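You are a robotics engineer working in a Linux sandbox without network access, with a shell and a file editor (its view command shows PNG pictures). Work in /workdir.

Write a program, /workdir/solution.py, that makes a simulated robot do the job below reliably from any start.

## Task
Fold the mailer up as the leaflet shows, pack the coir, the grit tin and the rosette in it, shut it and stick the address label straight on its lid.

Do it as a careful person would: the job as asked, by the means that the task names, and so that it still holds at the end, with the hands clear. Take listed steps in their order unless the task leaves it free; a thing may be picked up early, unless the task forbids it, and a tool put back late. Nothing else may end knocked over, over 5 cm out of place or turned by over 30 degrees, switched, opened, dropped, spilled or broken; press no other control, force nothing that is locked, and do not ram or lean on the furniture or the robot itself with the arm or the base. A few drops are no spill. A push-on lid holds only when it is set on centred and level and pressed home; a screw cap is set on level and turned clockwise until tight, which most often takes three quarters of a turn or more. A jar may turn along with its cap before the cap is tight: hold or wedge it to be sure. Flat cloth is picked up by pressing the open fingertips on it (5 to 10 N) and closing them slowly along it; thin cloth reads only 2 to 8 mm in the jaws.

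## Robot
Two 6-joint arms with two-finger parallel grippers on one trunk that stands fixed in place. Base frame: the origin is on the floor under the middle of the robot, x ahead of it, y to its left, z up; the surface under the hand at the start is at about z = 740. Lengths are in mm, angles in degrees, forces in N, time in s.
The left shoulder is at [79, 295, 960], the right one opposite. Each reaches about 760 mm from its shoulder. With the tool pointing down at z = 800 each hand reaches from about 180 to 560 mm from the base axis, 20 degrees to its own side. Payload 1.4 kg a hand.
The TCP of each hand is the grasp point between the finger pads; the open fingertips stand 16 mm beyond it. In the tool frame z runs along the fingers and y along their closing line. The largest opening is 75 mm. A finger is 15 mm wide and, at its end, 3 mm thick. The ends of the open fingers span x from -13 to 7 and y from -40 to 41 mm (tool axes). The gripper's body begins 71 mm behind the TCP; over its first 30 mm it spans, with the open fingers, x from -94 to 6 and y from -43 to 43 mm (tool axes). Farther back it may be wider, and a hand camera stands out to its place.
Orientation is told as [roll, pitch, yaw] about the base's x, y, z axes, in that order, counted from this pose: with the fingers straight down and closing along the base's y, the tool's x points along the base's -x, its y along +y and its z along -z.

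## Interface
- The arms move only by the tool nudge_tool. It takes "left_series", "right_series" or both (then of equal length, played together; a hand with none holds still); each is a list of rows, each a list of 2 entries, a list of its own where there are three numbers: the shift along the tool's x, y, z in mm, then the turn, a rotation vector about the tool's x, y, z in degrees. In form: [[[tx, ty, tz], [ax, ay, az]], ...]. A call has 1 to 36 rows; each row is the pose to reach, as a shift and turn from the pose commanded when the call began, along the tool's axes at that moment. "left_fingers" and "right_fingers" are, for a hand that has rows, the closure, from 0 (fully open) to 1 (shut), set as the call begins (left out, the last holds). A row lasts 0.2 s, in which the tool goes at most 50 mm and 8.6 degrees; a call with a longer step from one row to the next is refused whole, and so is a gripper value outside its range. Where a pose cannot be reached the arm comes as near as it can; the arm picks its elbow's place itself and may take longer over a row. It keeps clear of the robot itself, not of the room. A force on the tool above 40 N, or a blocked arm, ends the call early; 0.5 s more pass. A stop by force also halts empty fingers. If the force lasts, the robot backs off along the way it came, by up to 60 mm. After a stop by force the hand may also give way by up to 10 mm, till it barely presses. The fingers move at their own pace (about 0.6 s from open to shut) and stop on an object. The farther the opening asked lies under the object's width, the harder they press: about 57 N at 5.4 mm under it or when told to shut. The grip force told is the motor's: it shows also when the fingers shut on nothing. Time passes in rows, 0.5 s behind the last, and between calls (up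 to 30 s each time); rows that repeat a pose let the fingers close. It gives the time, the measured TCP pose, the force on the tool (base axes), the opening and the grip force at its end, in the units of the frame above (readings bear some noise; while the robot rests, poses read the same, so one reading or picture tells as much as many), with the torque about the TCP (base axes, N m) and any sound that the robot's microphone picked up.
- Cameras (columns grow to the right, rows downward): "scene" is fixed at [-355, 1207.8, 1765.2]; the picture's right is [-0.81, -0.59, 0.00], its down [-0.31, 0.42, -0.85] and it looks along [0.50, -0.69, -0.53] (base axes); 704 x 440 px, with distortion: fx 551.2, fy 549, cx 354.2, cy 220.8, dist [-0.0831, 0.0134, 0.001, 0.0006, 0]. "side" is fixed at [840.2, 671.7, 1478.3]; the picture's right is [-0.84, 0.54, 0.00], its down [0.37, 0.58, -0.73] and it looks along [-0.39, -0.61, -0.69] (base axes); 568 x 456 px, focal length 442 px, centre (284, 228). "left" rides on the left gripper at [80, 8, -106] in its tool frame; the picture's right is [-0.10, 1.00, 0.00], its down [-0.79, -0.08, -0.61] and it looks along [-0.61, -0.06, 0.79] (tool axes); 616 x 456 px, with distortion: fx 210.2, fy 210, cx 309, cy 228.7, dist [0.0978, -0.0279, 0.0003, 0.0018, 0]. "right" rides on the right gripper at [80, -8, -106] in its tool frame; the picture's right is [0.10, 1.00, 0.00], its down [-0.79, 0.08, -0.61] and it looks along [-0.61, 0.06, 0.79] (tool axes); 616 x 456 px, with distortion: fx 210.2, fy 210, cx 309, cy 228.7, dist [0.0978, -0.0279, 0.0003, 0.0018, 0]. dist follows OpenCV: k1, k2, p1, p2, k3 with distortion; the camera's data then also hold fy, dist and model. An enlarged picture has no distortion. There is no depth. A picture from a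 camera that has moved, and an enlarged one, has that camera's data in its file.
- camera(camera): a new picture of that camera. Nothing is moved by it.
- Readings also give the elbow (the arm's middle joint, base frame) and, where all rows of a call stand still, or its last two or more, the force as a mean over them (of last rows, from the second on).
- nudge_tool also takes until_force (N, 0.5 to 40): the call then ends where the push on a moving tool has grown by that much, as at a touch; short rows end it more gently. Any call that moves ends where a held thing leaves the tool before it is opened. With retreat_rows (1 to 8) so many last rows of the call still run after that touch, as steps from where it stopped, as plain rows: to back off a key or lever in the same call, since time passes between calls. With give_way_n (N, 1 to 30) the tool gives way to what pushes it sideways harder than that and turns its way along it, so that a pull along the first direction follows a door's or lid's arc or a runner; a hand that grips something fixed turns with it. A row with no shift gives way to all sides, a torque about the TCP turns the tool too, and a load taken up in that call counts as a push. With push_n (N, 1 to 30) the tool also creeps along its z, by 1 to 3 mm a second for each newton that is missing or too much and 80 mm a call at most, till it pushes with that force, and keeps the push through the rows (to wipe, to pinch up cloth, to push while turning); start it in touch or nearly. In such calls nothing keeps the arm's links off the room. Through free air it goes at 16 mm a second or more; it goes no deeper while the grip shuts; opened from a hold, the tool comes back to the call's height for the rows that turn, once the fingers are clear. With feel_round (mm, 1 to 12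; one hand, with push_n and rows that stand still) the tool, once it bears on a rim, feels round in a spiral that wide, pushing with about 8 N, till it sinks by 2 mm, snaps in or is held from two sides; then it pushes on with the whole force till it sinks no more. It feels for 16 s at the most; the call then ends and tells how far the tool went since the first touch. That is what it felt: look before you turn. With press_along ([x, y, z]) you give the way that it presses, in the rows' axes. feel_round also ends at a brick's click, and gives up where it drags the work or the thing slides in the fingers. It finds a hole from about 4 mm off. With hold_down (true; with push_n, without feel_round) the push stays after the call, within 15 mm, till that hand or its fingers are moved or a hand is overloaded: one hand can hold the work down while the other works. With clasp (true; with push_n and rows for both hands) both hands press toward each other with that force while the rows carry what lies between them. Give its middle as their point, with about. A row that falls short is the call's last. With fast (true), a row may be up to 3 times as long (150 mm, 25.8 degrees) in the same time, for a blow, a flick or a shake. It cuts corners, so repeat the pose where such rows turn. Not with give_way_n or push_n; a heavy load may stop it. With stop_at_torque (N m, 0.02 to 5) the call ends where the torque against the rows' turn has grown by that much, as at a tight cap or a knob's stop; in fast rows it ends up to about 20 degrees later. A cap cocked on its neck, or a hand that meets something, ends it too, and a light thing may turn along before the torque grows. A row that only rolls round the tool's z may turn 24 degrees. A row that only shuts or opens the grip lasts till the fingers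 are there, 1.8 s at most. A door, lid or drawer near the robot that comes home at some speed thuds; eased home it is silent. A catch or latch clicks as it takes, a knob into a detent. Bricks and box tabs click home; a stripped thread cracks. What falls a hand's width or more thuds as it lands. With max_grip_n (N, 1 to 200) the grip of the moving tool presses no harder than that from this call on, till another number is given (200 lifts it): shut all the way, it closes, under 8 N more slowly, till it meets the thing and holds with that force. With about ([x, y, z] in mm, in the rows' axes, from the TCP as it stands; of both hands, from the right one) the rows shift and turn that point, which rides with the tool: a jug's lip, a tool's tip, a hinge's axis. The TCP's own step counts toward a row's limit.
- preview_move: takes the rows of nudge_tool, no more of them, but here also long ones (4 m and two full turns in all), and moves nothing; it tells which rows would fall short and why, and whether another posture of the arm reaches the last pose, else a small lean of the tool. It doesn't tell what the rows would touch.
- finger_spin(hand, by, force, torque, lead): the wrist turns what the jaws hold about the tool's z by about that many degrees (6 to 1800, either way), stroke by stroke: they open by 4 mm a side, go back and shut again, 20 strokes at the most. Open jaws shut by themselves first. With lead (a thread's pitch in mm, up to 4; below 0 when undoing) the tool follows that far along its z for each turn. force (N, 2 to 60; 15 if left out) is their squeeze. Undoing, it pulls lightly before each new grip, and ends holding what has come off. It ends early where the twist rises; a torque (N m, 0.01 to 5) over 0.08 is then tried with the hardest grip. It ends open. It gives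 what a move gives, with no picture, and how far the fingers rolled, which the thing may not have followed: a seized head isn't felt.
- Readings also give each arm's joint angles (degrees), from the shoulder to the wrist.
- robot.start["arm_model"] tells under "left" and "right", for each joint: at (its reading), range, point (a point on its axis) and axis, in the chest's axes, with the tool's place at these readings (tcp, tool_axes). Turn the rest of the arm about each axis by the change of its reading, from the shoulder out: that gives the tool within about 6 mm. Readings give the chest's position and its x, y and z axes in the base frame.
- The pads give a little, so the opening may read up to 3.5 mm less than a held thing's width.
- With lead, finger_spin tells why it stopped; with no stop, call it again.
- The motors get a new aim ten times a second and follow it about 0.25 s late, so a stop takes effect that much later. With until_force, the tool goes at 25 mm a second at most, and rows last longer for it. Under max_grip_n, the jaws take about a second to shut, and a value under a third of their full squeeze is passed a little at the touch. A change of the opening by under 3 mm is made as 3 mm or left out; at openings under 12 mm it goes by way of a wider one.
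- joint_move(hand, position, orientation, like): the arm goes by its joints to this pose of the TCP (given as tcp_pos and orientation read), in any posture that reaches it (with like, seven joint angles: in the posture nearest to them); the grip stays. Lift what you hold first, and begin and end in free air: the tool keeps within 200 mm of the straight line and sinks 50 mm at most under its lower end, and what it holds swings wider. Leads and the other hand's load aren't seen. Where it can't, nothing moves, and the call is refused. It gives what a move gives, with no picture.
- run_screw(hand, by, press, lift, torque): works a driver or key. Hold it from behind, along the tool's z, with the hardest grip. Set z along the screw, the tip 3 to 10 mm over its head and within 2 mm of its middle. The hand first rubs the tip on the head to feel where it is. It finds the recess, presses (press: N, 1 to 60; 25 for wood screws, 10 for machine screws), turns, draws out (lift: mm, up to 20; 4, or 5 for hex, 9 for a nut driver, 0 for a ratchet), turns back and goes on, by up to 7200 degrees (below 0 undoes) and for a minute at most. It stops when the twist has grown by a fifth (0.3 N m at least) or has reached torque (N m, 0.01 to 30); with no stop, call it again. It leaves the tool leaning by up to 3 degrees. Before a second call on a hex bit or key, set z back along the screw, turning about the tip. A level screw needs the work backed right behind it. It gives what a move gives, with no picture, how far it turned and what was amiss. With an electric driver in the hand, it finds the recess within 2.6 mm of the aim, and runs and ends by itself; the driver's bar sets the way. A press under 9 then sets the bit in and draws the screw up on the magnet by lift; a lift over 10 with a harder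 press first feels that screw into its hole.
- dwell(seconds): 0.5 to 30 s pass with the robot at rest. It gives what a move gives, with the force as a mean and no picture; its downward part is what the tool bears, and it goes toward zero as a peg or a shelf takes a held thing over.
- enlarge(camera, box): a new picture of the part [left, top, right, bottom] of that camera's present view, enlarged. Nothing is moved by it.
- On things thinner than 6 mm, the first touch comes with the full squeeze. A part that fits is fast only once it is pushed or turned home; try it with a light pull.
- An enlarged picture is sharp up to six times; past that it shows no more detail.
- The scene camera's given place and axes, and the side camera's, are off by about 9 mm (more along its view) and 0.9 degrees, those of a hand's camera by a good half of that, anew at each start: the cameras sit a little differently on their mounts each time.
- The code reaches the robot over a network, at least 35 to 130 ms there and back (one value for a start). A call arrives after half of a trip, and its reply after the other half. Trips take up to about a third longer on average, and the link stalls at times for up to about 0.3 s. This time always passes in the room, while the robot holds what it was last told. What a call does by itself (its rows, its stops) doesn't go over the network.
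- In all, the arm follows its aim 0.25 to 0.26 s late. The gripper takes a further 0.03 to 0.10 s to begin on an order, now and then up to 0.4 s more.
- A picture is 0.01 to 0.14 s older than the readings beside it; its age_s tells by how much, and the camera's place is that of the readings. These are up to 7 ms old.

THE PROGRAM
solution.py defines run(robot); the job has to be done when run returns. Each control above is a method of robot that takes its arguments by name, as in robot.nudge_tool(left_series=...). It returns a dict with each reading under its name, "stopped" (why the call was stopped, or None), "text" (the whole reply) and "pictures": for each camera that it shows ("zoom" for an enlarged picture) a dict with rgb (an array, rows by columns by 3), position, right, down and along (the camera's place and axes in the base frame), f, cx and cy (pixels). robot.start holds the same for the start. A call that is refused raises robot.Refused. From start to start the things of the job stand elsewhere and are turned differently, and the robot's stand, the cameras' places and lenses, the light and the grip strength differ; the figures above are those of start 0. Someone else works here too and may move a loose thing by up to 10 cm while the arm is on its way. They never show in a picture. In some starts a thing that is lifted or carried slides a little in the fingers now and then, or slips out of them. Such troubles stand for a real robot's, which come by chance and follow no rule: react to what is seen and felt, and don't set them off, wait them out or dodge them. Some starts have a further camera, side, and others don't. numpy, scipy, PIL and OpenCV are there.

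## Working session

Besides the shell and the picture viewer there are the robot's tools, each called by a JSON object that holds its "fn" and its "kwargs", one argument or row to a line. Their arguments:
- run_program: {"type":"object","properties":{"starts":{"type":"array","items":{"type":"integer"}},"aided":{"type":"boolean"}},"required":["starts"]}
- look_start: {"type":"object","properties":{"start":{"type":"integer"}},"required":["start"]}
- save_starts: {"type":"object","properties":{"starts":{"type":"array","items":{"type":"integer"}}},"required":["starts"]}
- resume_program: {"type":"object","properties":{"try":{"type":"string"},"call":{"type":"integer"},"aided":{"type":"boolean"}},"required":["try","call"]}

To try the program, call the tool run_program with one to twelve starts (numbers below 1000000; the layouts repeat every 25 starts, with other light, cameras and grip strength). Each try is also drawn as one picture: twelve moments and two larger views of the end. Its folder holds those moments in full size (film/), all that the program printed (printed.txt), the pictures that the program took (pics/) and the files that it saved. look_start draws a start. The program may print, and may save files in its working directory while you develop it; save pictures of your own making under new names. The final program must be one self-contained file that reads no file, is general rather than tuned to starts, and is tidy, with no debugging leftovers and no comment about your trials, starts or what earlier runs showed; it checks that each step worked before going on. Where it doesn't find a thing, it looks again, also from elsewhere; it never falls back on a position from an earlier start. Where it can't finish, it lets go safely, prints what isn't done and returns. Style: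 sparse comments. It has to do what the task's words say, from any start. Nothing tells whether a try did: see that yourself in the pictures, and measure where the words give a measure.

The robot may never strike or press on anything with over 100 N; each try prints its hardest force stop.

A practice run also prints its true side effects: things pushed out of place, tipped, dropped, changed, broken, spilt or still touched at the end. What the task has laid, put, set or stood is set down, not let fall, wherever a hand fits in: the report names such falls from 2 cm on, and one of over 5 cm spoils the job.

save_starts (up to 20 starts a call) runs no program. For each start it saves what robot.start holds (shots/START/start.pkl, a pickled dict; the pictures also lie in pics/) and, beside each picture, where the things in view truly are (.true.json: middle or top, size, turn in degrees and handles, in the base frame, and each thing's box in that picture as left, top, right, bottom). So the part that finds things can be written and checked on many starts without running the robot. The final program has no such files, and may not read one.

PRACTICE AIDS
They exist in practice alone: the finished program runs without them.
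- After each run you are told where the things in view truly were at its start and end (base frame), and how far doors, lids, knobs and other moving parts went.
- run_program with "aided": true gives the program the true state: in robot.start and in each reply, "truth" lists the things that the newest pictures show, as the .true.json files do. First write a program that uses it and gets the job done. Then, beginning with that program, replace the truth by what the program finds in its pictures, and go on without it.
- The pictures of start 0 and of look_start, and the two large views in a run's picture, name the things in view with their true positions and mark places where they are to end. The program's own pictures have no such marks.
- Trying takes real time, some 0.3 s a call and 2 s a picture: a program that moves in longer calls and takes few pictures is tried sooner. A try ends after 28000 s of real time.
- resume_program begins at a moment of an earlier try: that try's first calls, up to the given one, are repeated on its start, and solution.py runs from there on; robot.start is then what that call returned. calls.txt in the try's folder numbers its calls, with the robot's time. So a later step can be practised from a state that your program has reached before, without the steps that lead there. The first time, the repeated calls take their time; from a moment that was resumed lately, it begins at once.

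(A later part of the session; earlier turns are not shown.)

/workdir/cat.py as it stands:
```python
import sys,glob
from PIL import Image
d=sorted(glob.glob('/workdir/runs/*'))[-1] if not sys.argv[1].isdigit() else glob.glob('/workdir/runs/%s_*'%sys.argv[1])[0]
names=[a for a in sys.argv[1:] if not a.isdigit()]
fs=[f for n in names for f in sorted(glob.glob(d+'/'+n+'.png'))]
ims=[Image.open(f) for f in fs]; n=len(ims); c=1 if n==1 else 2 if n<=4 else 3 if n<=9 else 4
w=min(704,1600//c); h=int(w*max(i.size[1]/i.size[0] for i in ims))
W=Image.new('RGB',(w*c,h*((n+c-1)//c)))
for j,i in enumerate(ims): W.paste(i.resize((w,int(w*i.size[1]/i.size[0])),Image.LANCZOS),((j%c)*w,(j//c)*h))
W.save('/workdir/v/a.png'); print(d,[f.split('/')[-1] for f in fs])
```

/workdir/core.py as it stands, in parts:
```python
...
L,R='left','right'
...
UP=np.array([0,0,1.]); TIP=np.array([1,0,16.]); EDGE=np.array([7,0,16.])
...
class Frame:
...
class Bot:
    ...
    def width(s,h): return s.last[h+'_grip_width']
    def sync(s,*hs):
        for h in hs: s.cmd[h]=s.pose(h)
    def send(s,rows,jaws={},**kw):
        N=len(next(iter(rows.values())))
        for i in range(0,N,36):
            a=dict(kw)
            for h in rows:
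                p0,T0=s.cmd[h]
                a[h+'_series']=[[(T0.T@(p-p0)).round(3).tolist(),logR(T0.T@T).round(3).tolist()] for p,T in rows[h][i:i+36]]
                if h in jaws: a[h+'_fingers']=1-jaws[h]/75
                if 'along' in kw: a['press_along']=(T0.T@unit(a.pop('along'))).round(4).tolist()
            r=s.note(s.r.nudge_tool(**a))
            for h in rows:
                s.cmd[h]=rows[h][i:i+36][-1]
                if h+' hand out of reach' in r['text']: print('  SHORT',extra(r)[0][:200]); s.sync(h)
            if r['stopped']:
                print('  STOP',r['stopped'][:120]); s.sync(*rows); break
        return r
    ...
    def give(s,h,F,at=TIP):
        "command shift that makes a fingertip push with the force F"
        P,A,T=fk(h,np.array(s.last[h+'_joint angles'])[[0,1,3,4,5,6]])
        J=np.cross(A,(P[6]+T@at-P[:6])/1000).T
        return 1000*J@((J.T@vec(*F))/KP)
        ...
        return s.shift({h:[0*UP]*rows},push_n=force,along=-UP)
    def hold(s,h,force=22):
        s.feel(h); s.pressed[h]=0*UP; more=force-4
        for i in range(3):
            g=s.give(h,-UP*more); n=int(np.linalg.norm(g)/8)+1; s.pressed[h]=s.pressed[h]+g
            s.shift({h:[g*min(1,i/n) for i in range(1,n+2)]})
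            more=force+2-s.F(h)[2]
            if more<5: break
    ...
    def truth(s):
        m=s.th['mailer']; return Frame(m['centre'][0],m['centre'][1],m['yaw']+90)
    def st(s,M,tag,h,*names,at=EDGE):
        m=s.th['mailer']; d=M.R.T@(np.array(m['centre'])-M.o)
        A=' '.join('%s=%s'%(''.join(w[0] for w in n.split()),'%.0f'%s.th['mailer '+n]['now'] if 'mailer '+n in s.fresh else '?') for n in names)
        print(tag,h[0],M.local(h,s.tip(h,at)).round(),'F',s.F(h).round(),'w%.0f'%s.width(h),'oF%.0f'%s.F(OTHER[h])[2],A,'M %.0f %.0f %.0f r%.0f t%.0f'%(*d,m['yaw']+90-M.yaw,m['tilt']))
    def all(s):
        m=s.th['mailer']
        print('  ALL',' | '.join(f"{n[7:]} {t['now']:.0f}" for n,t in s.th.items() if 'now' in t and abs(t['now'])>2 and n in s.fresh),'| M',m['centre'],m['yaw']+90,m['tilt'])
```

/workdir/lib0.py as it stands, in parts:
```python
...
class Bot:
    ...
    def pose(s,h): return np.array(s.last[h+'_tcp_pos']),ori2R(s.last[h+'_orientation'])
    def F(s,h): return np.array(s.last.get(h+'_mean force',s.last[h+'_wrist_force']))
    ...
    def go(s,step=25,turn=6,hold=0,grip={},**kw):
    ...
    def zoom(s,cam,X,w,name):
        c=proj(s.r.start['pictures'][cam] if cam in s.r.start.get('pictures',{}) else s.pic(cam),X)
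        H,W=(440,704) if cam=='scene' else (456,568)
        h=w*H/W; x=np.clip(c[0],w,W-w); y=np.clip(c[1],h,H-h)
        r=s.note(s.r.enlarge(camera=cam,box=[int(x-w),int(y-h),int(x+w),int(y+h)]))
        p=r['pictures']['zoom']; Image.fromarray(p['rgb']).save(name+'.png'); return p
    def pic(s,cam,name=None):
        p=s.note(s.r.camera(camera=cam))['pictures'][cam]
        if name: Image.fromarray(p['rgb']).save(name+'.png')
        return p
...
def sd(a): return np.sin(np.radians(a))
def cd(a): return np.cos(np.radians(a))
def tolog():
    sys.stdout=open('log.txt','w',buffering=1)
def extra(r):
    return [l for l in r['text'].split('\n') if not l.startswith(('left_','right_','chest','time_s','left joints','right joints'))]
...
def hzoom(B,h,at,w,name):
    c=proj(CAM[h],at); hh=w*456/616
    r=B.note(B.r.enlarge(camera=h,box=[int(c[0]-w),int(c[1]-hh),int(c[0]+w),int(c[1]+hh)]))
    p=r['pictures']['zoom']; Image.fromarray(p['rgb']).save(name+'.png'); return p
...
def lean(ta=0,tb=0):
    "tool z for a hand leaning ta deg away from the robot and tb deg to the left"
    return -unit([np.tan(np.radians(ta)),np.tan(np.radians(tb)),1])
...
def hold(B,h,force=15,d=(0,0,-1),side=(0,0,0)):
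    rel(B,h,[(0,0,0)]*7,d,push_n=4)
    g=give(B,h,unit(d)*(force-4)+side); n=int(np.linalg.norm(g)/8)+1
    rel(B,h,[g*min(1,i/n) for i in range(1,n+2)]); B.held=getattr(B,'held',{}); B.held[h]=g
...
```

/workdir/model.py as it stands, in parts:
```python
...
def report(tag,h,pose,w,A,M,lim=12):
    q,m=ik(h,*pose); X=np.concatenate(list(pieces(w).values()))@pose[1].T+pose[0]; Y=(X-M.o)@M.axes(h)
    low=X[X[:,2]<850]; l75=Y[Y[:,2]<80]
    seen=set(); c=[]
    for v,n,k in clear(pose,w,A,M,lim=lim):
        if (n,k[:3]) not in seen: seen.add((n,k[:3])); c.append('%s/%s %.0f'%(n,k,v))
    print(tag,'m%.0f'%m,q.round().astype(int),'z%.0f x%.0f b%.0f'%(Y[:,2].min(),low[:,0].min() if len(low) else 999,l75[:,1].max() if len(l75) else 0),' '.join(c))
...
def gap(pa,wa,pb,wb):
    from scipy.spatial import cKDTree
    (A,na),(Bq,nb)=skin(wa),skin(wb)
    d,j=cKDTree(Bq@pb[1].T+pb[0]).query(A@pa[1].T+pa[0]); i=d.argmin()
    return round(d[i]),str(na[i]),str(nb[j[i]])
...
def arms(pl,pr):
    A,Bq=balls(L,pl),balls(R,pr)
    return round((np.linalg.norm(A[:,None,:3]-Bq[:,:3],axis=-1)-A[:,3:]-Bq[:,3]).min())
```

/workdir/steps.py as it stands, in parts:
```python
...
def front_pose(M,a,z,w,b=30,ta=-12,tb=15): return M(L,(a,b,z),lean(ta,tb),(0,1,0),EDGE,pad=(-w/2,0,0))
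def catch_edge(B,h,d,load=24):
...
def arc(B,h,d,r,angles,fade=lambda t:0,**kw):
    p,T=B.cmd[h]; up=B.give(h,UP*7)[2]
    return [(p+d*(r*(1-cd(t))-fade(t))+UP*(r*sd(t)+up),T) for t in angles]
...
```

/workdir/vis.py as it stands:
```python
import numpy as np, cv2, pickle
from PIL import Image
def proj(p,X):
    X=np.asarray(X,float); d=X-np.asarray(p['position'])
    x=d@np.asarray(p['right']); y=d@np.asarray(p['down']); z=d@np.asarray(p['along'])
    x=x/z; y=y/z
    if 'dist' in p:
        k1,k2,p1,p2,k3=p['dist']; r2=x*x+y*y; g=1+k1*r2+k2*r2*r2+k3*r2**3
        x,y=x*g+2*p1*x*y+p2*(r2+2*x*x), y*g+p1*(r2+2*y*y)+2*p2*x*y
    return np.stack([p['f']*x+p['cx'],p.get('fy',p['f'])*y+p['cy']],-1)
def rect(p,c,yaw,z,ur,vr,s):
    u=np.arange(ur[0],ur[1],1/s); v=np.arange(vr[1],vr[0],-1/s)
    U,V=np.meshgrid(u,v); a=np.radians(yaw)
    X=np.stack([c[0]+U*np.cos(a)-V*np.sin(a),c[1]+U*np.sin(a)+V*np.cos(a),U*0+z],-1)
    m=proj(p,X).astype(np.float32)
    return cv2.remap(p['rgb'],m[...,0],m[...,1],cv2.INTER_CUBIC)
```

{"fn": "resume_program", "kwargs": {
  "try": "042_start15",
  "call": 41,
  "aided": true
}}

```text
start 15: the program ran to its end; ended at 236 s after 108 calls; force stops 1, the hardest at 44 N; side effects: parcel is still touched; picture: runs/049_start15/film.png
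truly, at the start (base frame, mm): mailer middle [368.0, 19.0, 741.0], turned -91.0 degrees; coir middle [482.0, 425.0, 760.0], turned -83.0 degrees; mailer inside top [372.0, 19.0, 743.0], turned -91.0 degrees; grit tin middle [398.0, 415.0, 760.0], turned -83.0 degrees; rosette middle [315.0, 407.0, 766.0], turned -83.0 degrees; address label middle [375.0, -320.0, 815.0], turned -100.0 degrees; mailer right front ear middle [269.0, -109.0, 741.0], turned to -0.0 degrees (shut 90.0, open 0.0); mailer front wall middle [269.0, 20.0, 741.0], turned to 0.0 degrees (shut 90.0, open 0.0); mailer right outer wall middle [366.0, -119.0, 741.0], turned to 0.0 degrees (shut 90.0, open 0.0); mailer right wall top middle [365.0, -157.0, 741.0], turned to 0.0 degrees (shut 90.0, open 0.0); mailer right inner wall middle [365.0, -194.0, 741.0], turned to 0.0 degrees (shut 90.0, open 0.0); mailer left front ear middle [272.0, 149.0, 741.0], turned to -0.0 degrees (shut 90.0, open 0.0); mailer right back ear middle [463.0, -111.0, 741.0], turned to 0.0 degrees (shut 90.0, open 0.0); mailer back wall middle [466.0, 18.0, 741.0], turned to -0.0 degrees (shut 90.0, open 0.0); mailer left outer wall middle [369.0, 157.0, 741.0], turned to 0.0 degrees (shut 90.0, open 0.0); goods board middle [398.0, 415.0, 744.0], turned -83.0 degrees
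truly, at the end (base frame, mm): mailer middle [428.0, 10.0, 741.0], turned -94.0 degrees; coir middle [482.0, 425.0, 760.0], turned -83.0 degrees; mailer inside top [432.0, 10.0, 743.0], turned -94.0 degrees; grit tin middle [398.0, 415.0, 760.0], turned -83.0 degrees; rosette middle [315.0, 407.0, 766.0], turned -83.0 degrees; address label middle [375.0, -320.0, 815.0], turned -100.0 degrees; mailer front wall middle [330.0, 17.0, 742.0], turned to 0.7 degrees (shut 90.0, open 0.0); mailer back wall middle [504.0, 5.0, 774.0], turned to 69.9 degrees (shut 90.0, open 0.0); mailer right outer wall middle [419.0, -127.0, 742.0], turned to 0.0 degrees (shut 90.0, open 0.0); mailer right back ear middle [496.0, -123.0, 772.0], turned to -1.1 degrees (shut 90.0, open 0.0); mailer left front ear middle [340.0, 145.0, 742.0], turned to 1.0 degrees (shut 90.0, open 0.0); mailer lid middle [537.0, 3.0, 865.0], turned to 0.5 degrees (shut 90.0, open 0.0); mailer right front ear middle [323.0, -112.0, 742.0], turned to 1.0 degrees (shut 90.0, open 0.0); mailer right wall top middle [417.0, -165.0, 742.0], turned to -0.1 degrees (shut 90.0, open 0.0); mailer left outer wall middle [437.0, 148.0, 741.0], turned to 0.0 degrees (shut 90.0, open 0.0); mailer left back ear middle [512.0, 134.0, 772.0], turned to -1.1 degrees (shut 90.0, open 0.0)
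truly, parts that move: mailer right front ear turns from 90 (shut) to 0 (open) degrees: -0 at the start, -0 to 1.3 on the way, 1 at the end; mailer front wall turns from 90 (shut) to 0 (open) degrees: 0 at the start, 0 to 5.5 on the way, 0.7 at the end; mailer right outer wall turns from 90 (shut) to 0 (open) degrees: 0 at the start, 0 to 0.1 on the way, 0 at the end; mailer right wall top turns from 90 (shut) to 0 (open) degrees: 0 at the start, -0.1 to 0 on the way, -0.1 at the end; mailer right inner wall turns from 90 (shut) to 0 (open) degrees: 0 at the start, 0 to 0.1 on the way, 0.1 at the end; mailer left front ear turns from 90 (shut) to 0 (open) degrees: -0 at the start, -0 to 1.3 on the way, 1 at the end; mailer right back ear turns from 90 (shut) to 0 (open) degrees: 0 at the start, -1.2 to 0 on the way, -1.1 at the end; mailer back wall turns from 90 (shut) to 0 (open) degrees: -0 at the start, -0 to 73.9 on the way, 69.9 at the end
```

```bash
cd /workdir; ./lg
```

```text
  ALL left lid wing 2 | M [390.0, 7.0, 741.0] 2.0 0
-12 15 0 18 went 22 [-11.   4.  12.] 0/0/0 1/2/1 3/5/1 6/8/1 0/16/16 0/21/19 [1. 1. 0.] -1.0
-12 15 15 18 went 21 [-8.  3. 12.] 0/1/0 1/2/1 3/6/1 0/14/14 0/18/17 0/22/19 [3. 1. 0.] -1.0
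-12 15 -15 18 went 25 [-10.   3.  11.] -0/2/12 -0/4/14 -0/9/16 -0/12/16 -0/16/16 -0/19/18 [0. 0. 0.] 0.0
  SHORT left hand out of reach, approached as far as the arm can: row 5 (row 5: the arm would meet the robot's body; short by 5.0 mm and 0.0 degrees)
  SHORT left hand out of reach, approached as far as the arm can: row 1 (row 1: the arm would meet the robot's body; short by 6.0 mm and 0.0 degrees)
  SHORT left hand out of reach, approached as far as the arm can: row 1 (row 1: the arm would meet the robot's body; short by 6.0 mm and 0.0 degrees)
  SHORT left hand out of reach, approached as far as the arm can: row 1 (row 1: the arm would meet the other arm; short by 4.0 mm and 0.0 degrees)
  SHORT left hand out of reach, approached as far as the arm can: row 1 (row 1: the arm would meet the other arm; short by 9.0 mm and 0.0 degrees)
  SHORT left hand out of reach, approached as far as the arm can: row 1 (row 1: the arm would meet the other arm; short by 14.0 mm and 0.0 degrees)
  SHORT left hand out of reach, approached as far as the arm can: row 1 (row 1: the arm would meet the other arm; short by 18.0 mm and 0.0 degrees)
  SHORT left hand out of reach, approached as far as the arm can: row 1 (row 1: the arm would meet the other arm; short by 22.0 mm and 0.0 degrees)
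-12 0 0 18 went 18 [-8.  4.  5.] -0/0/0 -0/0/0 -0/0/0 -0/0/0 -0/0/0 -0/0/0 [1. 1. 0.] 0.0
-25 10 0 18 went 66 [-4.  4.  3.] -0/4/2 -0/8/3 -0/12/3 -0/14/4 -0/18/4 -0/22/4 [0. 0. 0.] 0.0
  SHORT left hand out of reach, approached as far as the arm can: row 3 (row 3: the arm would meet the robot's body; short by 10.0 mm and 0.0 degrees)
  STOP stopped in row 4 (left hand): the force on the tool passed its limit at 44 N (the readings are from after the stop); the
-25 10 12 18 went 29 [-10.   4.  17.] -0/2/3 -0/5/5 -0/9/6 -0/12/5 -0/16/6 -0/18/6 [2. 0. 0.] 0.0
  SHORT left hand out of reach, approached as far as the arm can: row 2 (row 2: the arm would meet the robot's body; short by 7.0 mm and 0.0 degrees)
  SHORT left hand out of reach, approached as far as the arm can: row 1 (row 1: the arm would meet the other arm; short by 4.0 mm and 0.0 degrees)
  SHORT left hand out of reach, approached as far as the arm can: row 1 (row 1: the arm would meet the other arm; short by 15.0 mm and 2.0 degrees)
  SHORT left hand out of reach, approached as far as the arm can: row 1 (row 1: the arm would meet the other arm; short by 17.0 mm and 2.0 degrees)
  SHORT left hand out of reach, approached as far as the arm can: row 1 (row 1: the arm would meet the other arm; short by 18.0 mm and 2.0 degrees)
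  SHORT left hand out of reach, approached as far as the arm can: row 1 (row 1: the arm would meet the other arm; short by 20.0 mm and 2.0 degrees)
-5 10 12 18 went 25 [-10.   2.  12.] -0/0/0 -0/0/0 -0/0/0 -0/0/0 -0/0/0 -0/0/0 [6. 0. 0.] 0.0
-12 8 12 12 went 22 [-10.   3.   9.] 0/1/1 0/2/3 2/6/3 1/12/10 1/16/13 1/19/13 [8. 1. 0.] -2.0
  SHORT left hand out of reach, approached as far as the arm can: row 2 (row 2: the arm would meet the robot's body; short by 2.0 mm and 0.0 degrees)
  SHORT left hand out of reach, approached as far as the arm can: row 1 (row 1: the arm would meet the robot's body; short by 4.0 mm and 0.0 degrees)
  SHORT left hand out of reach, approached as far as the arm can: row 1 (row 1: the arm would meet the other arm; short by 4.0 mm and 0.0 degrees)
  SHORT left hand out of reach, approached as far as the arm can: row 1 (row 1: the arm would meet the other arm; short by 11.0 mm and 0.0 degrees)
  SHORT left hand out of reach, approached as far as the arm can: row 1 (row 1: the arm would meet the other arm; short by 14.0 mm and 0.0 degrees)
  SHORT left hand out of reach, approached as far as the arm can: row 1 (row 1: the arm would meet the other arm; short by 18.0 mm and 0.0 degrees)
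  SHORT left hand out of reach, approached as far as the arm can: row 1 (row 1: the arm would meet the other arm; short by 22.0 mm and 0.0 degrees)
-12 8 12 24 went 33 [-12.   2.  13.] 1/0/0 1/0/0 1/0/0 1/0/0 1/0/0 1/0/0 [16. -2.  0.] -2.0
149 236.1 s nudge_tool
```

```bash
cd /workdir; cat > solution.py <<'E'
import sys; sys.path.insert(0,'/workdir')
from steps import *
from lib0 import hzoom
def run(robot):
    tolog(); B=Bot(robot); B.pic('scene'); M=B.truth(); B.all()
    p,T=B.cmd[L]; B.go({L:(p+M.R@(-80,20,60),T)})
    H=lambda z: M(R,(36,45,z),lean(-7,28),(0,1,0))
    B.go({L:front_pose(M,-144,60,60),R:[H(120),H(14)]},{L:60,R:0},rest=1); B.hold(R,28)
    ta,tb,tw,load=-12,15,0,18
    M=B.truth(); W=lambda z: M(L,(-144,36,z),lean(ta,tb),(sd(tw),cd(tw),0),EDGE,pad=(-30,0,0))
    B.go({L:[W(30),W(12)]},rest=1); d=M.R[:,0]; went=catch_edge(B,L,d,load); F=B.F(L); out=[]; p0=B.pose(L)[0]; c=B.cmd[L]
    A=arc(B,L,d,69,[0,2,4,6,8,9,10,11,12])
    y=-30*np.sign(c[1][:,1]@d)
    for i,a in enumerate(A):
        B.go({L:a},rest=1); e=B.pose(L)[0]-p0; print('%.1f/%.1f/%.1f'%(B.th['mailer front wall']['now'],e[2],e@d),B.F(L),B.last['left_moment'],B.width(L))
        hzoom(B,L,(3,y,13),22,'s%d'%i)
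E
```

```text
(no output)
```

{"fn": "resume_program", "kwargs": {
  "try": "042_start15",
  "call": 41,
  "aided": true
}}

```text
start 15: the program ran to its end; ended at 125 s after 27 calls; force stops 0; side effects: parcel is still touched; picture: runs/050_start15/film.png
truly, at the start (base frame, mm): mailer middle [368.0, 19.0, 741.0], turned -91.0 degrees; coir middle [482.0, 425.0, 760.0], turned -83.0 degrees; mailer inside top [372.0, 19.0, 743.0], turned -91.0 degrees; grit tin middle [398.0, 415.0, 760.0], turned -83.0 degrees; rosette middle [315.0, 407.0, 766.0], turned -83.0 degrees; address label middle [375.0, -320.0, 815.0], turned -100.0 degrees; mailer right front ear middle [269.0, -109.0, 741.0], turned to -0.0 degrees (shut 90.0, open 0.0); mailer front wall middle [269.0, 20.0, 741.0], turned to 0.0 degrees (shut 90.0, open 0.0); mailer right outer wall middle [366.0, -119.0, 741.0], turned to 0.0 degrees (shut 90.0, open 0.0); mailer right wall top middle [365.0, -157.0, 741.0], turned to 0.0 degrees (shut 90.0, open 0.0); mailer right inner wall middle [365.0, -194.0, 741.0], turned to 0.0 degrees (shut 90.0, open 0.0); mailer left front ear middle [272.0, 149.0, 741.0], turned to -0.0 degrees (shut 90.0, open 0.0); mailer right back ear middle [463.0, -111.0, 741.0], turned to 0.0 degrees (shut 90.0, open 0.0); mailer back wall middle [466.0, 18.0, 741.0], turned to -0.0 degrees (shut 90.0, open 0.0); mailer left outer wall middle [369.0, 157.0, 741.0], turned to 0.0 degrees (shut 90.0, open 0.0); goods board middle [398.0, 415.0, 744.0], turned -83.0 degrees
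truly, at the end (base frame, mm): mailer middle [394.0, 10.0, 741.0], turned -90.0 degrees; coir middle [482.0, 425.0, 760.0], turned -83.0 degrees; mailer inside top [398.0, 10.0, 743.0], turned -90.0 degrees; grit tin middle [398.0, 415.0, 760.0], turned -83.0 degrees; rosette middle [315.0, 407.0, 766.0], turned -83.0 degrees; address label middle [375.0, -320.0, 815.0], turned -100.0 degrees; mailer front wall middle [296.0, 10.0, 742.0], turned to 0.5 degrees (shut 90.0, open 0.0); mailer back wall middle [468.0, 10.0, 775.0], turned to 73.6 degrees (shut 90.0, open 0.0); mailer right back ear middle [468.0, -119.0, 773.0], turned to -1.2 degrees (shut 90.0, open 0.0); mailer right outer wall middle [394.0, -128.0, 742.0], turned to 0.0 degrees (shut 90.0, open 0.0); mailer left front ear middle [297.0, 139.0, 742.0], turned to 1.2 degrees (shut 90.0, open 0.0); mailer right wall top middle [393.0, -166.0, 742.0], turned to -0.1 degrees (shut 90.0, open 0.0); mailer right lid wing middle [494.0, -108.0, 869.0], turned to 0.3 degrees (shut 90.0, open 0.0); mailer lid middle [494.0, 10.0, 868.0], turned to 1.0 degrees (shut 90.0, open 0.0); mailer right front ear middle [296.0, -118.0, 742.0], turned to 1.2 degrees (shut 90.0, open 0.0); mailer left outer wall middle [394.0, 148.0, 742.0], turned to 0.2 degrees (shut 90.0, open 0.0)
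truly, parts that move: mailer right front ear turns from 90 (shut) to 0 (open) degrees: -0 at the start, -0 to 1.3 on the way, 1.2 at the end; mailer front wall turns from 90 (shut) to 0 (open) degrees: 0 at the start, 0 to 5.4 on the way, 0.5 at the end; mailer right outer wall turns from 90 (shut) to 0 (open) degrees: 0 at the start, 0 to 0 on the way, 0 at the end; mailer right wall top turns from 90 (shut) to 0 (open) degrees: 0 at the start, -0.1 to 0 on the way, -0.1 at the end; mailer right inner wall turns from 90 (shut) to 0 (open) degrees: 0 at the start, 0 to 0.1 on the way, 0.1 at the end; mailer left front ear turns from 90 (shut) to 0 (open) degrees: -0 at the start, -0 to 1.3 on the way, 1.2 at the end; mailer right back ear turns from 90 (shut) to 0 (open) degrees: 0 at the start, -1.2 to 0 on the way, -1.2 at the end; mailer back wall turns from 90 (shut) to 0 (open) degrees: -0 at the start, -0 to 73.9 on the way, 73.6 at the end
```

```bash
cd /workdir; ./lg; python3 cat.py 's[0-8]'
```

```text
  ALL left lid wing 2 | M [390.0, 7.0, 741.0] 2.0 0
0.3/1.1/0.9 [-4.6  0.5 -4.2] [-0.15, 0.08, 0.0] 59.8
2.5/3.5/1.8 [-2.2 -2.8 -4.8] [-0.21, 0.06, 0.04] 59.8
4.4/5.9/2.5 [-3.6  0.8 -5.7] [-0.17, 0.07, 0.02] 59.8
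5.4/7.6/2.9 [-3.2  0.7 -6. ] [-0.15, 0.06, 0.01] 59.8
0.5/14.5/13.8 [ 0.6 -1.4 -2. ] [0.03, 0.1, 0.01] 59.5
0.5/16.1/15.3 [ 1.5 -2.7 -3.1] [-0.02, 0.11, 0.02] 59.5
0.5/17.6/16.4 [ 0.3 -0.9 -4.5] [-0.05, 0.02, 0.05] 59.5
0.5/19.0/16.8 [ 1.2 -0.8 -3.1] [-0.03, 0.03, 0.01] 59.5
0.5/19.9/17.9 [-0.1 -1.2 -4.5] [-0.07, 0.02, 0.04] 59.5
68 125.2 s enlarge
/workdir/runs/050_start15 ['s0.png', 's1.png', 's2.png', 's3.png', 's4.png', 's5.png', 's6.png', 's7.png', 's8.png']
```

View /workdir/v/a.png

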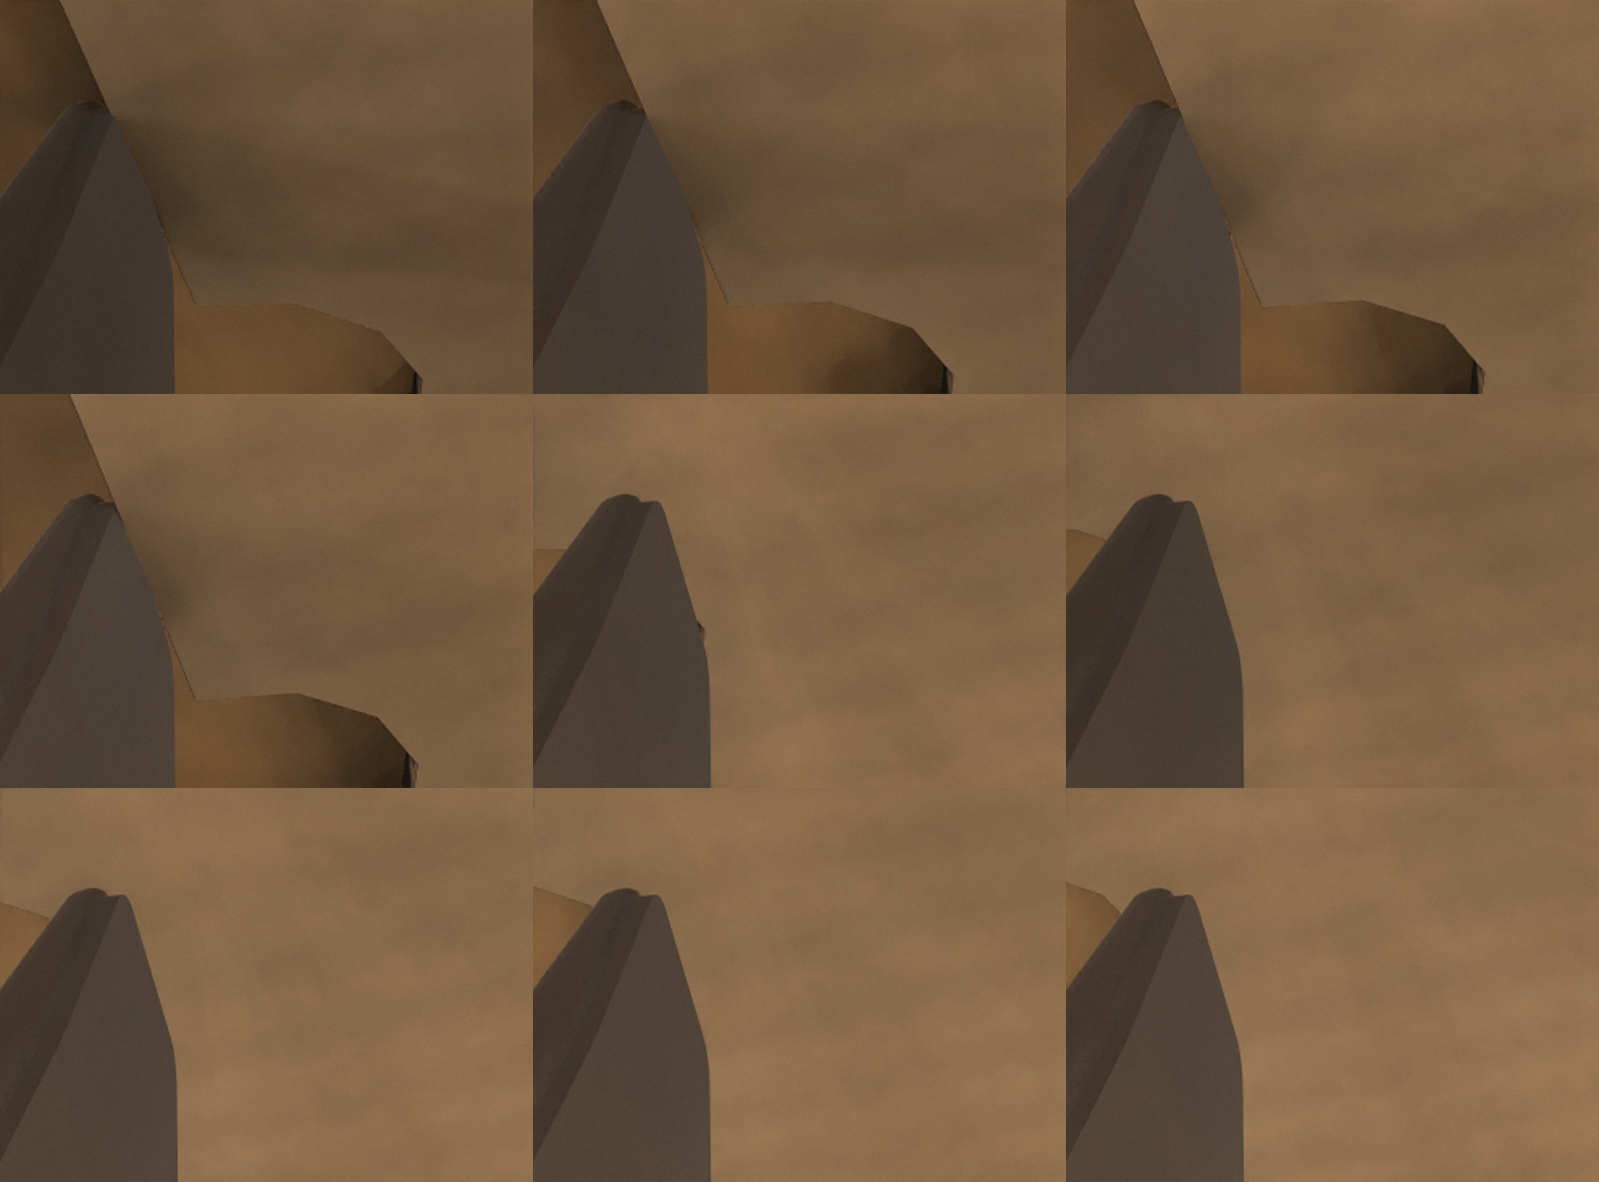

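```bash
cd /workdir; python3 - <<'E'
s=open('core.py').read()
s=s.replace("""    def hold(s,h,force=22):""","""    def hold(s,h,force=22,brace=0*UP):""").replace("g=s.give(h,-UP*more); n=","g=s.give(h,-UP*more+brace*(i==0)); n=")
s=s.replace("print('  SHORT',extra(r)[0][:200])","print('  SHORT',h,extra(r)[0][64:170])")
open('core.py','w').write(s)
E
cat > solution.py <<'E'
import sys; sys.path.insert(0,'/workdir')
from steps import *
def run(robot):
    tolog(); B=Bot(robot); B.pic('scene'); M=B.truth(); B.all()
    p,T=B.cmd[L]; B.go({L:(p+M.R@(-80,20,60),T)})
    H=lambda z: M(R,(36,45,z),lean(-7,28),(0,1,0)); d=M.R[:,0]
    B.go({L:front_pose(M,-144,60,70),R:[H(120),H(14)]},{L:70,R:0},rest=1); B.hold(R,28,-7*d)
    for ta,w,tb,tw,load in [(-8,70,18,0,30),(-12,30,18,0,30),(-8,70,18,10,30),(-8,70,18,0,24),(-8,70,18,0,38)]:
        M=B.truth(); W=lambda z: M(L,(-144,28,z),lean(ta,tb),(sd(tw),cd(tw),0),EDGE,pad=(-w/2,0,0))
        B.go({L:[W(30),W(12)]},{L:w},rest=1); went=catch_edge(B,L,d,load); F=B.F(L); out=[]; p0=B.pose(L)[0]; c=B.cmd[L]
        A=arc(B,L,d,69,[0,4,7,10])
        for a in A:
            B.go({L:a},rest=1); e=B.pose(L)[0]-p0; out.append('%.0f/%.0f/%.0f%s'%(B.th['mailer front wall']['now'],e[2],e@d,B.F(L).round()))
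        N=B.truth(); print(ta,w,tb,tw,load,'went %.0f'%went,F.round(),' '.join(out),(N.o-M.o).round(),N.yaw-M.yaw)
        B.go({L:(A[-1][0]-d*55,c[1])}); B.sync(L); B.all()
E
```

```text
(no output)
```

{"fn": "resume_program", "kwargs": {
  "try": "042_start15",
  "call": 41,
  "aided": true
}}

```text
start 15: the program ran to its end; ended at 171 s after 50 calls; force stops 0; side effects: parcel is still touched; picture: runs/051_start15/film.png
truly, at the start (base frame, mm): mailer middle [368.0, 19.0, 741.0], turned -91.0 degrees; coir middle [482.0, 425.0, 760.0], turned -83.0 degrees; mailer inside top [372.0, 19.0, 743.0], turned -91.0 degrees; grit tin middle [398.0, 415.0, 760.0], turned -83.0 degrees; rosette middle [315.0, 407.0, 766.0], turned -83.0 degrees; address label middle [375.0, -320.0, 815.0], turned -100.0 degrees; mailer right front ear middle [269.0, -109.0, 741.0], turned to -0.0 degrees (shut 90.0, open 0.0); mailer front wall middle [269.0, 20.0, 741.0], turned to 0.0 degrees (shut 90.0, open 0.0); mailer right outer wall middle [366.0, -119.0, 741.0], turned to 0.0 degrees (shut 90.0, open 0.0); mailer right wall top middle [365.0, -157.0, 741.0], turned to 0.0 degrees (shut 90.0, open 0.0); mailer right inner wall middle [365.0, -194.0, 741.0], turned to 0.0 degrees (shut 90.0, open 0.0); mailer left front ear middle [272.0, 149.0, 741.0], turned to -0.0 degrees (shut 90.0, open 0.0); mailer right back ear middle [463.0, -111.0, 741.0], turned to 0.0 degrees (shut 90.0, open 0.0); mailer back wall middle [466.0, 18.0, 741.0], turned to -0.0 degrees (shut 90.0, open 0.0); mailer left outer wall middle [369.0, 157.0, 741.0], turned to 0.0 degrees (shut 90.0, open 0.0); goods board middle [398.0, 415.0, 744.0], turned -83.0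 degrees
truly, at the end (base frame, mm): mailer middle [430.0, 23.0, 741.0], turned -110.0 degrees; coir middle [482.0, 425.0, 760.0], turned -83.0 degrees; mailer inside top [434.0, 22.0, 743.0], turned -110.0 degrees; grit tin middle [398.0, 415.0, 760.0], turned -83.0 degrees; rosette middle [315.0, 407.0, 766.0], turned -83.0 degrees; address label middle [375.0, -320.0, 815.0], turned -100.0 degrees; mailer front wall middle [338.0, 56.0, 742.0], turned to -0.0 degrees (shut 90.0, open 0.0); mailer right back ear middle [458.0, -123.0, 773.0], turned to -1.1 degrees (shut 90.0, open 0.0); mailer back wall middle [501.0, -2.0, 774.0], turned to 70.9 degrees (shut 90.0, open 0.0); mailer right outer wall middle [384.0, -107.0, 742.0], turned to 0.2 degrees (shut 90.0, open 0.0); mailer right wall top middle [371.0, -142.0, 742.0], turned to -0.1 degrees (shut 90.0, open 0.0); mailer left front ear middle [382.0, 177.0, 742.0], turned to 0.8 degrees (shut 90.0, open 0.0); mailer right lid wing middle [491.0, -124.0, 867.0], turned to 0.3 degrees (shut 90.0, open 0.0); mailer lid middle [531.0, -13.0, 866.0], turned to 0.6 degrees (shut 90.0, open 0.0); mailer right front ear middle [295.0, -65.0, 742.0], turned to 1.1 degrees (shut 90.0, open 0.0); mailer right inner wall middle [359.0, -177.0, 742.0], turned to 0.1 degrees (shut 90.0, open 0.0)
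truly, parts that move: mailer right front ear turns from 90 (shut) to 0 (open) degrees: -0 at the start, -0 to 1.3 on the way, 1.1 at the end; mailer front wall turns from 90 (shut) to 0 (open) degrees: 0 at the start, 0 to 4.8 on the way, -0 at the end; mailer right outer wall turns from 90 (shut) to 0 (open) degrees: 0 at the start, 0 to 0.2 on the way, 0.2 at the end; mailer right wall top turns from 90 (shut) to 0 (open) degrees: 0 at the start, -0.1 to 0 on the way, -0.1 at the end; mailer right inner wall turns from 90 (shut) to 0 (open) degrees: 0 at the start, 0 to 0.1 on the way, 0.1 at the end; mailer left front ear turns from 90 (shut) to 0 (open) degrees: -0 at the start, -0 to 1.3 on the way, 0.8 at the end; mailer right back ear turns from 90 (shut) to 0 (open) degrees: 0 at the start, -1.2 to 0 on the way, -1.1 at the end; mailer back wall turns from 90 (shut) to 0 (open) degrees: -0 at the start, -0 to 73.9 on the way, 70.9 at the end
```

```bash
cd /workdir; ./lg
```

```text
  ALL left lid wing 2 | M [390.0, 7.0, 741.0] 2.0 0
-8 70 18 0 30 went 25 [-17.   3.  16.] 0/1/1[-13.   1.   8.] 0/2/3[-6. -1. -2.] 1/5/5[-6. -0. -5.] 1/7/9[-5.  1. -9.] [8. 4. 0.] -4.0
  ALL back wall 73 | M [398.0, 12.0, 741.0] -2.0 0
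-12 30 18 0 30 went 29 [-14.   4.   7.] -0/1/2[-7.  1. -1.] 1/5/5[-6. -0. -4.] 1/15/28[ 0. -1. -3.] 1/19/30[-1. -0. -4.] [12.  6.  0.] -6.0
  ALL back wall 72 | M [410.0, 18.0, 741.0] -8.0 0
-8 70 18 10 30 went 19 [-11.   4.   5.] -0/1/1[-7. -0. -3.] 2/4/5[-6.  1. -6.] 5/8/6[-5.  0. -7.] 0/17/25[ 1. -1. -2.] [7. 3. 0.] -4.0
  ALL back wall 71 | M [417.0, 21.0, 741.0] -12.0 0
-8 70 18 0 24 went 23 [-11.   4.  10.] 0/0/0[-7.  1.  2.] 0/3/1[-3. -0. -5.] -0/11/18[-0. -1. -4.] -0/15/21[ 0. -1. -3.] [6. 1. 0.] -3.0
  ALL back wall 71 | M [423.0, 22.0, 741.0] -15.0 0
-8 70 18 0 38 went 29 [-15.   5.   9.] -0/0/0[-12.   5.   3.] -0/8/27[ 1. -1. -3.] -0/11/33[-0. -1. -4.] -0/16/35[ 1.  1. -4.] [7. 1. 0.] -5.0
  ALL back wall 71 | M [430.0, 23.0, 741.0] -20.0 0
91 170.6 s nudge_tool
```

```bash
cd /workdir; cat > t1.py <<'E'
from model import *
from steps import *
M=Frame(390,7,2)
for ha,hb,ta,tb in [(20,0,0,35),(20,-20,0,40),(30,0,-5,38),(10,10,0,40),(20,25,0,35)]:
    H=M(R,(ha,hb,0),lean(ta,tb),(0,1,0)); report('h',R,H,0,dict(back=72),M,15)
    print([(arms(p,H),gap(p,30,H,0)[0]) for p in [front_pose(M,-100,0,30,25,-10,10),front_pose(M,-100,0,30,25,-10,18),front_pose(M,-100,0,30,-25,-10,28),front_pose(M,-75,44,30,25,-10,18)]])
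E
python3 t1.py
```

```text
h m59 [ 34  45  99  16  61 -52] z-3 x370 b162 base/tip- -2 base/fin+ 10 back/body 14
[(4, 36), (21, 37), (10, 36), (1, 11)]
h m55 [ 35  46  99  10  57 -50] z-4 x369 b151 base/tip- -2 base/fin+ 9 back/body 13 outerR/cam 13
[(-5, 36), (14, 37), (3, 35), (-2, 10)]
h m59 [ 34  44 104   7  61 -53] z-4 x374 b168 base/tip+ -3 base/fin+ 9 back/body 11 beR/cam 14 outerR/cam 15
[(2, 38), (22, 38), (9, 38), (6, 10)]
h m54 [ 32  42 106   8  56 -53] z-4 x360 b181 base/tip- -3 base/fin+ 10 outerR/cam 13
[(10, 27), (32, 28), (19, 27), (17, 3)]
h m58 [ 31  43 102  16  60 -56] z-3 x371 b187 base/tip- -2 base/fin+ 11 back/body 14
[(20, 37), (39, 38), (26, 37), (20, 13)]
```

```bash
cd /workdir; cat > solution.py <<'E'
import sys; sys.path.insert(0,'/workdir')
from steps import *
def run(robot):
    tolog(); B=Bot(robot); B.pic('scene'); M=B.truth(); B.all()
    p,T=B.cmd[L]; B.go({L:(p+M.R@(-80,20,60),T)})
    H=lambda z: M(R,(22,-8,z),lean(0,39),(0,1,0)); d=M.R[:,0]
    B.go({L:front_pose(M,-144,60,70,tb=20),R:[H(120),H(14)]},{L:70,R:0},rest=1); B.hold(R,30,-8*d)
    for ta,w,tb,tw,load in [(-8,70,20,10,32),(-8,70,20,0,32),(-12,30,20,10,32),(-8,70,20,20,32),(-8,70,20,10,42)]:
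        M=B.truth(); W=lambda z: M(L,(-144,24,z),lean(ta,tb),(sd(tw),cd(tw),0),EDGE,pad=(-w/2,0,0))
        B.go({L:[W(30),W(12)]},{L:w},rest=1); went=catch_edge(B,L,d,load); F=B.F(L); out=[]; p0=B.pose(L)[0]; c=B.cmd[L]
        A=arc(B,L,d,69,[0,4,7,10,13])
        for a in A:
            B.go({L:a},rest=1); e=B.pose(L)[0]-p0; out.append('%.0f/%.0f/%.0f%s%d'%(B.th['mailer front wall']['now'],e[2],e@d,B.F(L).round().astype(int),B.th['mailer']['tilt']))
        N=B.truth(); print(ta,w,tb,tw,load,'went %.0f'%went,F.round(),' '.join(out),(N.o-M.o).round(),N.yaw-M.yaw)
        B.go({L:(A[-1][0]-d*55,c[1])}); B.sync(L); B.all()
E
```

```text
(no output)
```

{"fn": "resume_program", "kwargs": {
  "try": "042_start15",
  "call": 41,
  "aided": true
}}

```text
start 15: the program ran to its end; ended at 182 s after 57 calls; force stops 0; side effects: parcel is still touched; picture: runs/052_start15/film.png
truly, at the start (base frame, mm): mailer middle [368.0, 19.0, 741.0], turned -91.0 degrees; coir middle [482.0, 425.0, 760.0], turned -83.0 degrees; mailer inside top [372.0, 19.0, 743.0], turned -91.0 degrees; grit tin middle [398.0, 415.0, 760.0], turned -83.0 degrees; rosette middle [315.0, 407.0, 766.0], turned -83.0 degrees; address label middle [375.0, -320.0, 815.0], turned -100.0 degrees; mailer right front ear middle [269.0, -109.0, 741.0], turned to -0.0 degrees (shut 90.0, open 0.0); mailer front wall middle [269.0, 20.0, 741.0], turned to 0.0 degrees (shut 90.0, open 0.0); mailer right outer wall middle [366.0, -119.0, 741.0], turned to 0.0 degrees (shut 90.0, open 0.0); mailer right wall top middle [365.0, -157.0, 741.0], turned to 0.0 degrees (shut 90.0, open 0.0); mailer right inner wall middle [365.0, -194.0, 741.0], turned to 0.0 degrees (shut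 90.0, open 0.0); mailer left front ear middle [272.0, 149.0, 741.0], turned to -0.0 degrees (shut 90.0, open 0.0); mailer right back ear middle [463.0, -111.0, 741.0], turned to 0.0 degrees (shut 90.0, open 0.0); mailer back wall middle [466.0, 18.0, 741.0], turned to -0.0 degrees (shut 90.0, open 0.0); mailer left outer wall middle [369.0, 157.0, 741.0], turned to 0.0 degrees (shut 90.0, open 0.0); goods board middle [398.0, 415.0, 744.0], turned -83.0 degrees
truly, at the end (base frame, mm): mailer middle [401.0, 10.0, 741.0], turned -91.0 degrees; coir middle [482.0, 425.0, 760.0], turned -83.0 degrees; mailer inside top [405.0, 10.0, 743.0], turned -91.0 degrees; grit tin middle [398.0, 415.0, 760.0], turned -83.0 degrees; rosette middle [315.0, 407.0, 766.0], turned -83.0 degrees; address label middle [375.0, -320.0, 815.0], turned -100.0 degrees; mailer front wall middle [303.0, 13.0, 742.0], turned to 0.7 degrees (shut 90.0, open 0.0); mailer back wall middle [476.0, 9.0, 774.0], turned to 71.4 degrees (shut 90.0, open 0.0); mailer left front ear middle [307.0, 142.0, 742.0], turned to 1.0 degrees (shut 90.0, open 0.0); mailer right outer wall middle [398.0, -127.0, 742.0], turned to 0.7 degrees (shut 90.0, open 0.0); mailer right front ear middle [301.0, -116.0, 742.0], turned to 1.1 degrees (shut 90.0, open 0.0); mailer left outer wall middle [404.0, 148.0, 741.0], turned to 0.0 degrees (shut 90.0, open 0.0); mailer right back ear middle [473.0, -120.0, 773.0], turned to -1.1 degrees (shut 90.0, open 0.0); mailer lid middle [507.0, 8.0, 866.0], turned to 0.5 degrees (shut 90.0, open 0.0); mailer left back ear middle [479.0, 137.0, 773.0], turned to -1.1 degrees (shut 90.0, open 0.0); mailer right wall top middle [397.0, -165.0, 742.0], turned to -0.1 degrees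 (shut 90.0, open 0.0)
truly, parts that move: mailer right front ear turns from 90 (shut) to 0 (open) degrees: -0 at the start, -0 to 1.3 on the way, 1.1 at the end; mailer front wall turns from 90 (shut) to 0 (open) degrees: 0 at the start, 0 to 7.4 on the way, 0.7 at the end; mailer right outer wall turns from 90 (shut) to 0 (open) degrees: 0 at the start, 0 to 0.7 on the way, 0.7 at the end; mailer right wall top turns from 90 (shut) to 0 (open) degrees: 0 at the start, -0.1 to 0 on the way, -0.1 at the end; mailer right inner wall turns from 90 (shut) to 0 (open) degrees: 0 at the start, 0 to 0.1 on the way, 0.1 at the end; mailer left front ear turns from 90 (shut) to 0 (open) degrees: -0 at the start, -0 to 1.3 on the way, 1 at the end; mailer right back ear turns from 90 (shut) to 0 (open) degrees: 0 at the start, -1.2 to 0 on the way, -1.1 at the end; mailer back wall turns from 90 (shut) to 0 (open) degrees: -0 at the start, -0 to 72.2 on the way, 71.4 at the end
```

```bash
cd /workdir; ./lg
```

```text
  ALL left lid wing 2 | M [390.0, 7.0, 741.0] 2.0 0
-8 70 20 10 32 went 23 [-14.   4.   9.] 0/1/0[-8 -3  0]0 1/3/1[-10  -2  -5]0 4/7/1[-8 -3 -5]0 7/11/2[-8 -2 -6]0 -0/15/14[-4 -1 -7]0 [1. 0. 0.] -1.0
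  ALL back wall 72 | M [391.0, 8.0, 741.0] 1.0 0
-8 70 20 0 32 went 28 [-16.   2.   9.] -0/1/0[-11   0   2]0 -0/3/2[-8 -2 -7]0 -0/4/5[ -7  -4 -13]0 -0/6/4[ -5  -5 -14]0 -0/8/3[ -6  -6 -17]0 [0. 0. 0.] 0.0
  ALL back wall 72 | M [391.0, 8.0, 741.0] 1.0 0
-12 30 20 10 32 went 91 [-15.   2.  12.] 0/1/-0[-11   0   0]0 0/3/1[ -5  -4 -10]0 0/6/0[ -4  -4 -10]0 0/8/-1[ -5  -2 -12]0 0/10/-2[ -6  -2 -11]0 [0. 0. 0.] 0.0
  ALL back wall 72 | M [391.0, 8.0, 741.0] 1.0 0
-8 70 20 20 32 went 19 [-13.   3.   8.] 0/1/0[-10  -2  -3]0 3/4/1[-9 -2 -5]0 5/8/1[-8 -2 -6]0 7/10/2[-7 -2 -6]0 0/20/26[-1 -1 -2]0 [1. 1. 0.] 0.0
  ALL back wall 72 | M [392.0, 9.0, 741.0] 1.0 0
-8 70 20 10 42 went 24 [-16.   3.  13.] 0/1/0[-14   1   4]0 0/2/2[-10  -1  -5]0 3/6/3[-10   0  -6]0 4/8/4[ -6  -5 -11]0 4/10/6[ -7  -4 -13]0 [9. 1. 0.] -2.0
  ALL back wall 71 | M [401.0, 10.0, 741.0] -1.0 0
98 181.4 s nudge_tool
```

```bash
cd /workdir; sed -n 44,72p runs/052_start15/calls.txt | cut -d' ' -f1,2 | tr '\n' ';'; cat > solution.py <<'E'
import sys; sys.path.insert(0,'/workdir')
from steps import *
from lib0 import hzoom
def run(robot):
    tolog(); B=Bot(robot); B.pic('scene'); M=B.truth(); B.all(); B.st(M,'',L,'front wall'); B.st(M,'',R,'front wall')
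    B.zoom('scene',M.o+(-60,0,110),100,'s1'); B.pic(L,'s2'); hzoom(B,L,(3,-35,13),25,'s3'); B.pic(R,'s4')
E
```

```text
44 102.4;45 104.7;46 107.1;47 108.3;48 109.8;49 111.2;50 114.0;51 116.2;52 117.3;53 118.3;54 119.3;55 120.4;56 121.4;57 122.4;58 123.7;59 125.1;60 127.7;61 130.0;62 131.2;63 132.2;64 133.3;65 134.3;66 135.3;67 136.4;68 137.6;69 139.2;70 141.7;71 143.9;72 145.8;
```

{"fn": "resume_program", "kwargs": {
  "try": "052_start15",
  "call": 67,
  "aided": true
}}

```text
start 15: the program ran to its end; ended at 138 s after 6 calls; force stops 0; side effects: parcel is still touched; picture: runs/053_start15/film.png
truly, at the start (base frame, mm): mailer middle [368.0, 19.0, 741.0], turned -91.0 degrees; coir middle [482.0, 425.0, 760.0], turned -83.0 degrees; mailer inside top [372.0, 19.0, 743.0], turned -91.0 degrees; grit tin middle [398.0, 415.0, 760.0], turned -83.0 degrees; rosette middle [315.0, 407.0, 766.0], turned -83.0 degrees; address label middle [375.0, -320.0, 815.0], turned -100.0 degrees; mailer right front ear middle [269.0, -109.0, 741.0], turned to -0.0 degrees (shut 90.0, open 0.0); mailer front wall middle [269.0, 20.0, 741.0], turned to 0.0 degrees (shut 90.0, open 0.0); mailer right outer wall middle [366.0, -119.0, 741.0], turned to 0.0 degrees (shut 90.0, open 0.0); mailer right wall top middle [365.0, -157.0, 741.0], turned to 0.0 degrees (shut 90.0, open 0.0); mailer right inner wall middle [365.0, -194.0, 741.0], turned to 0.0 degrees (shut 90.0, open 0.0); mailer left front ear middle [272.0, 149.0, 741.0], turned to -0.0 degrees (shut 90.0, open 0.0); mailer right back ear middle [463.0, -111.0, 741.0], turned to 0.0 degrees (shut 90.0, open 0.0); mailer back wall middle [466.0, 18.0, 741.0], turned to -0.0 degrees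 (shut 90.0, open 0.0); mailer left outer wall middle [369.0, 157.0, 741.0], turned to 0.0 degrees (shut 90.0, open 0.0); goods board middle [398.0, 415.0, 744.0], turned -83.0 degrees
truly, at the end (base frame, mm): mailer middle [391.0, 8.0, 741.0], turned -89.0 degrees; coir middle [482.0, 425.0, 760.0], turned -83.0 degrees; mailer inside top [395.0, 8.0, 743.0], turned -89.0 degrees; grit tin middle [398.0, 415.0, 760.0], turned -83.0 degrees; rosette middle [315.0, 407.0, 766.0], turned -83.0 degrees; address label middle [375.0, -320.0, 815.0], turned -100.0 degrees; mailer front wall middle [292.0, 6.0, 741.0], turned to -0.0 degrees (shut 90.0, open 0.0); mailer back wall middle [465.0, 10.0, 774.0], turned to 71.6 degrees (shut 90.0, open 0.0); mailer left front ear middle [290.0, 134.0, 742.0], turned to 1.2 degrees (shut 90.0, open 0.0); mailer right back ear middle [469.0, -119.0, 773.0], turned to -1.2 degrees (shut 90.0, open 0.0); mailer lid middle [495.0, 11.0, 866.0], turned to 0.6 degrees (shut 90.0, open 0.0); mailer right outer wall middle [394.0, -130.0, 742.0], turned to 0.0 degrees (shut 90.0, open 0.0); mailer left outer wall middle [387.0, 146.0, 742.0], turned to 0.2 degrees (shut 90.0, open 0.0); mailer left back ear middle [462.0, 139.0, 773.0], turned to -1.2 degrees (shut 90.0, open 0.0); mailer right front ear middle [297.0, -123.0, 742.0], turned to 1.2 degrees (shut 90.0, open 0.0); mailer right wall top middle [395.0, -168.0, 742.0], turned to -0.1 degrees (shut 90.0, open 0.0)
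truly, parts that move: mailer right front ear turns from 90 (shut) to 0 (open) degrees: -0 at the start, -0 to 1.3 on the way, 1.2 at the end; mailer front wall turns from 90 (shut) to 0 (open) degrees: 0 at the start, 0 to 7.2 on the way, -0 at the end; mailer right outer wall turns from 90 (shut) to 0 (open) degrees: 0 at the start, 0 to 0 on the way, 0 at the end; mailer right wall top turns from 90 (shut) to 0 (open) degrees: 0 at the start, -0.1 to 0 on the way, -0.1 at the end; mailer right inner wall turns from 90 (shut) to 0 (open) degrees: 0 at the start, 0 to 0.1 on the way, 0.1 at the end; mailer left front ear turns from 90 (shut) to 0 (open) degrees: -0 at the start, -0 to 1.3 on the way, 1.2 at the end; mailer right back ear turns from 90 (shut) to 0 (open) degrees: 0 at the start, -1.2 to 0 on the way, -1.2 at the end; mailer back wall turns from 90 (shut) to 0 (open) degrees: -0 at the start, -0 to 72.2 on the way, 71.6 at the end
```

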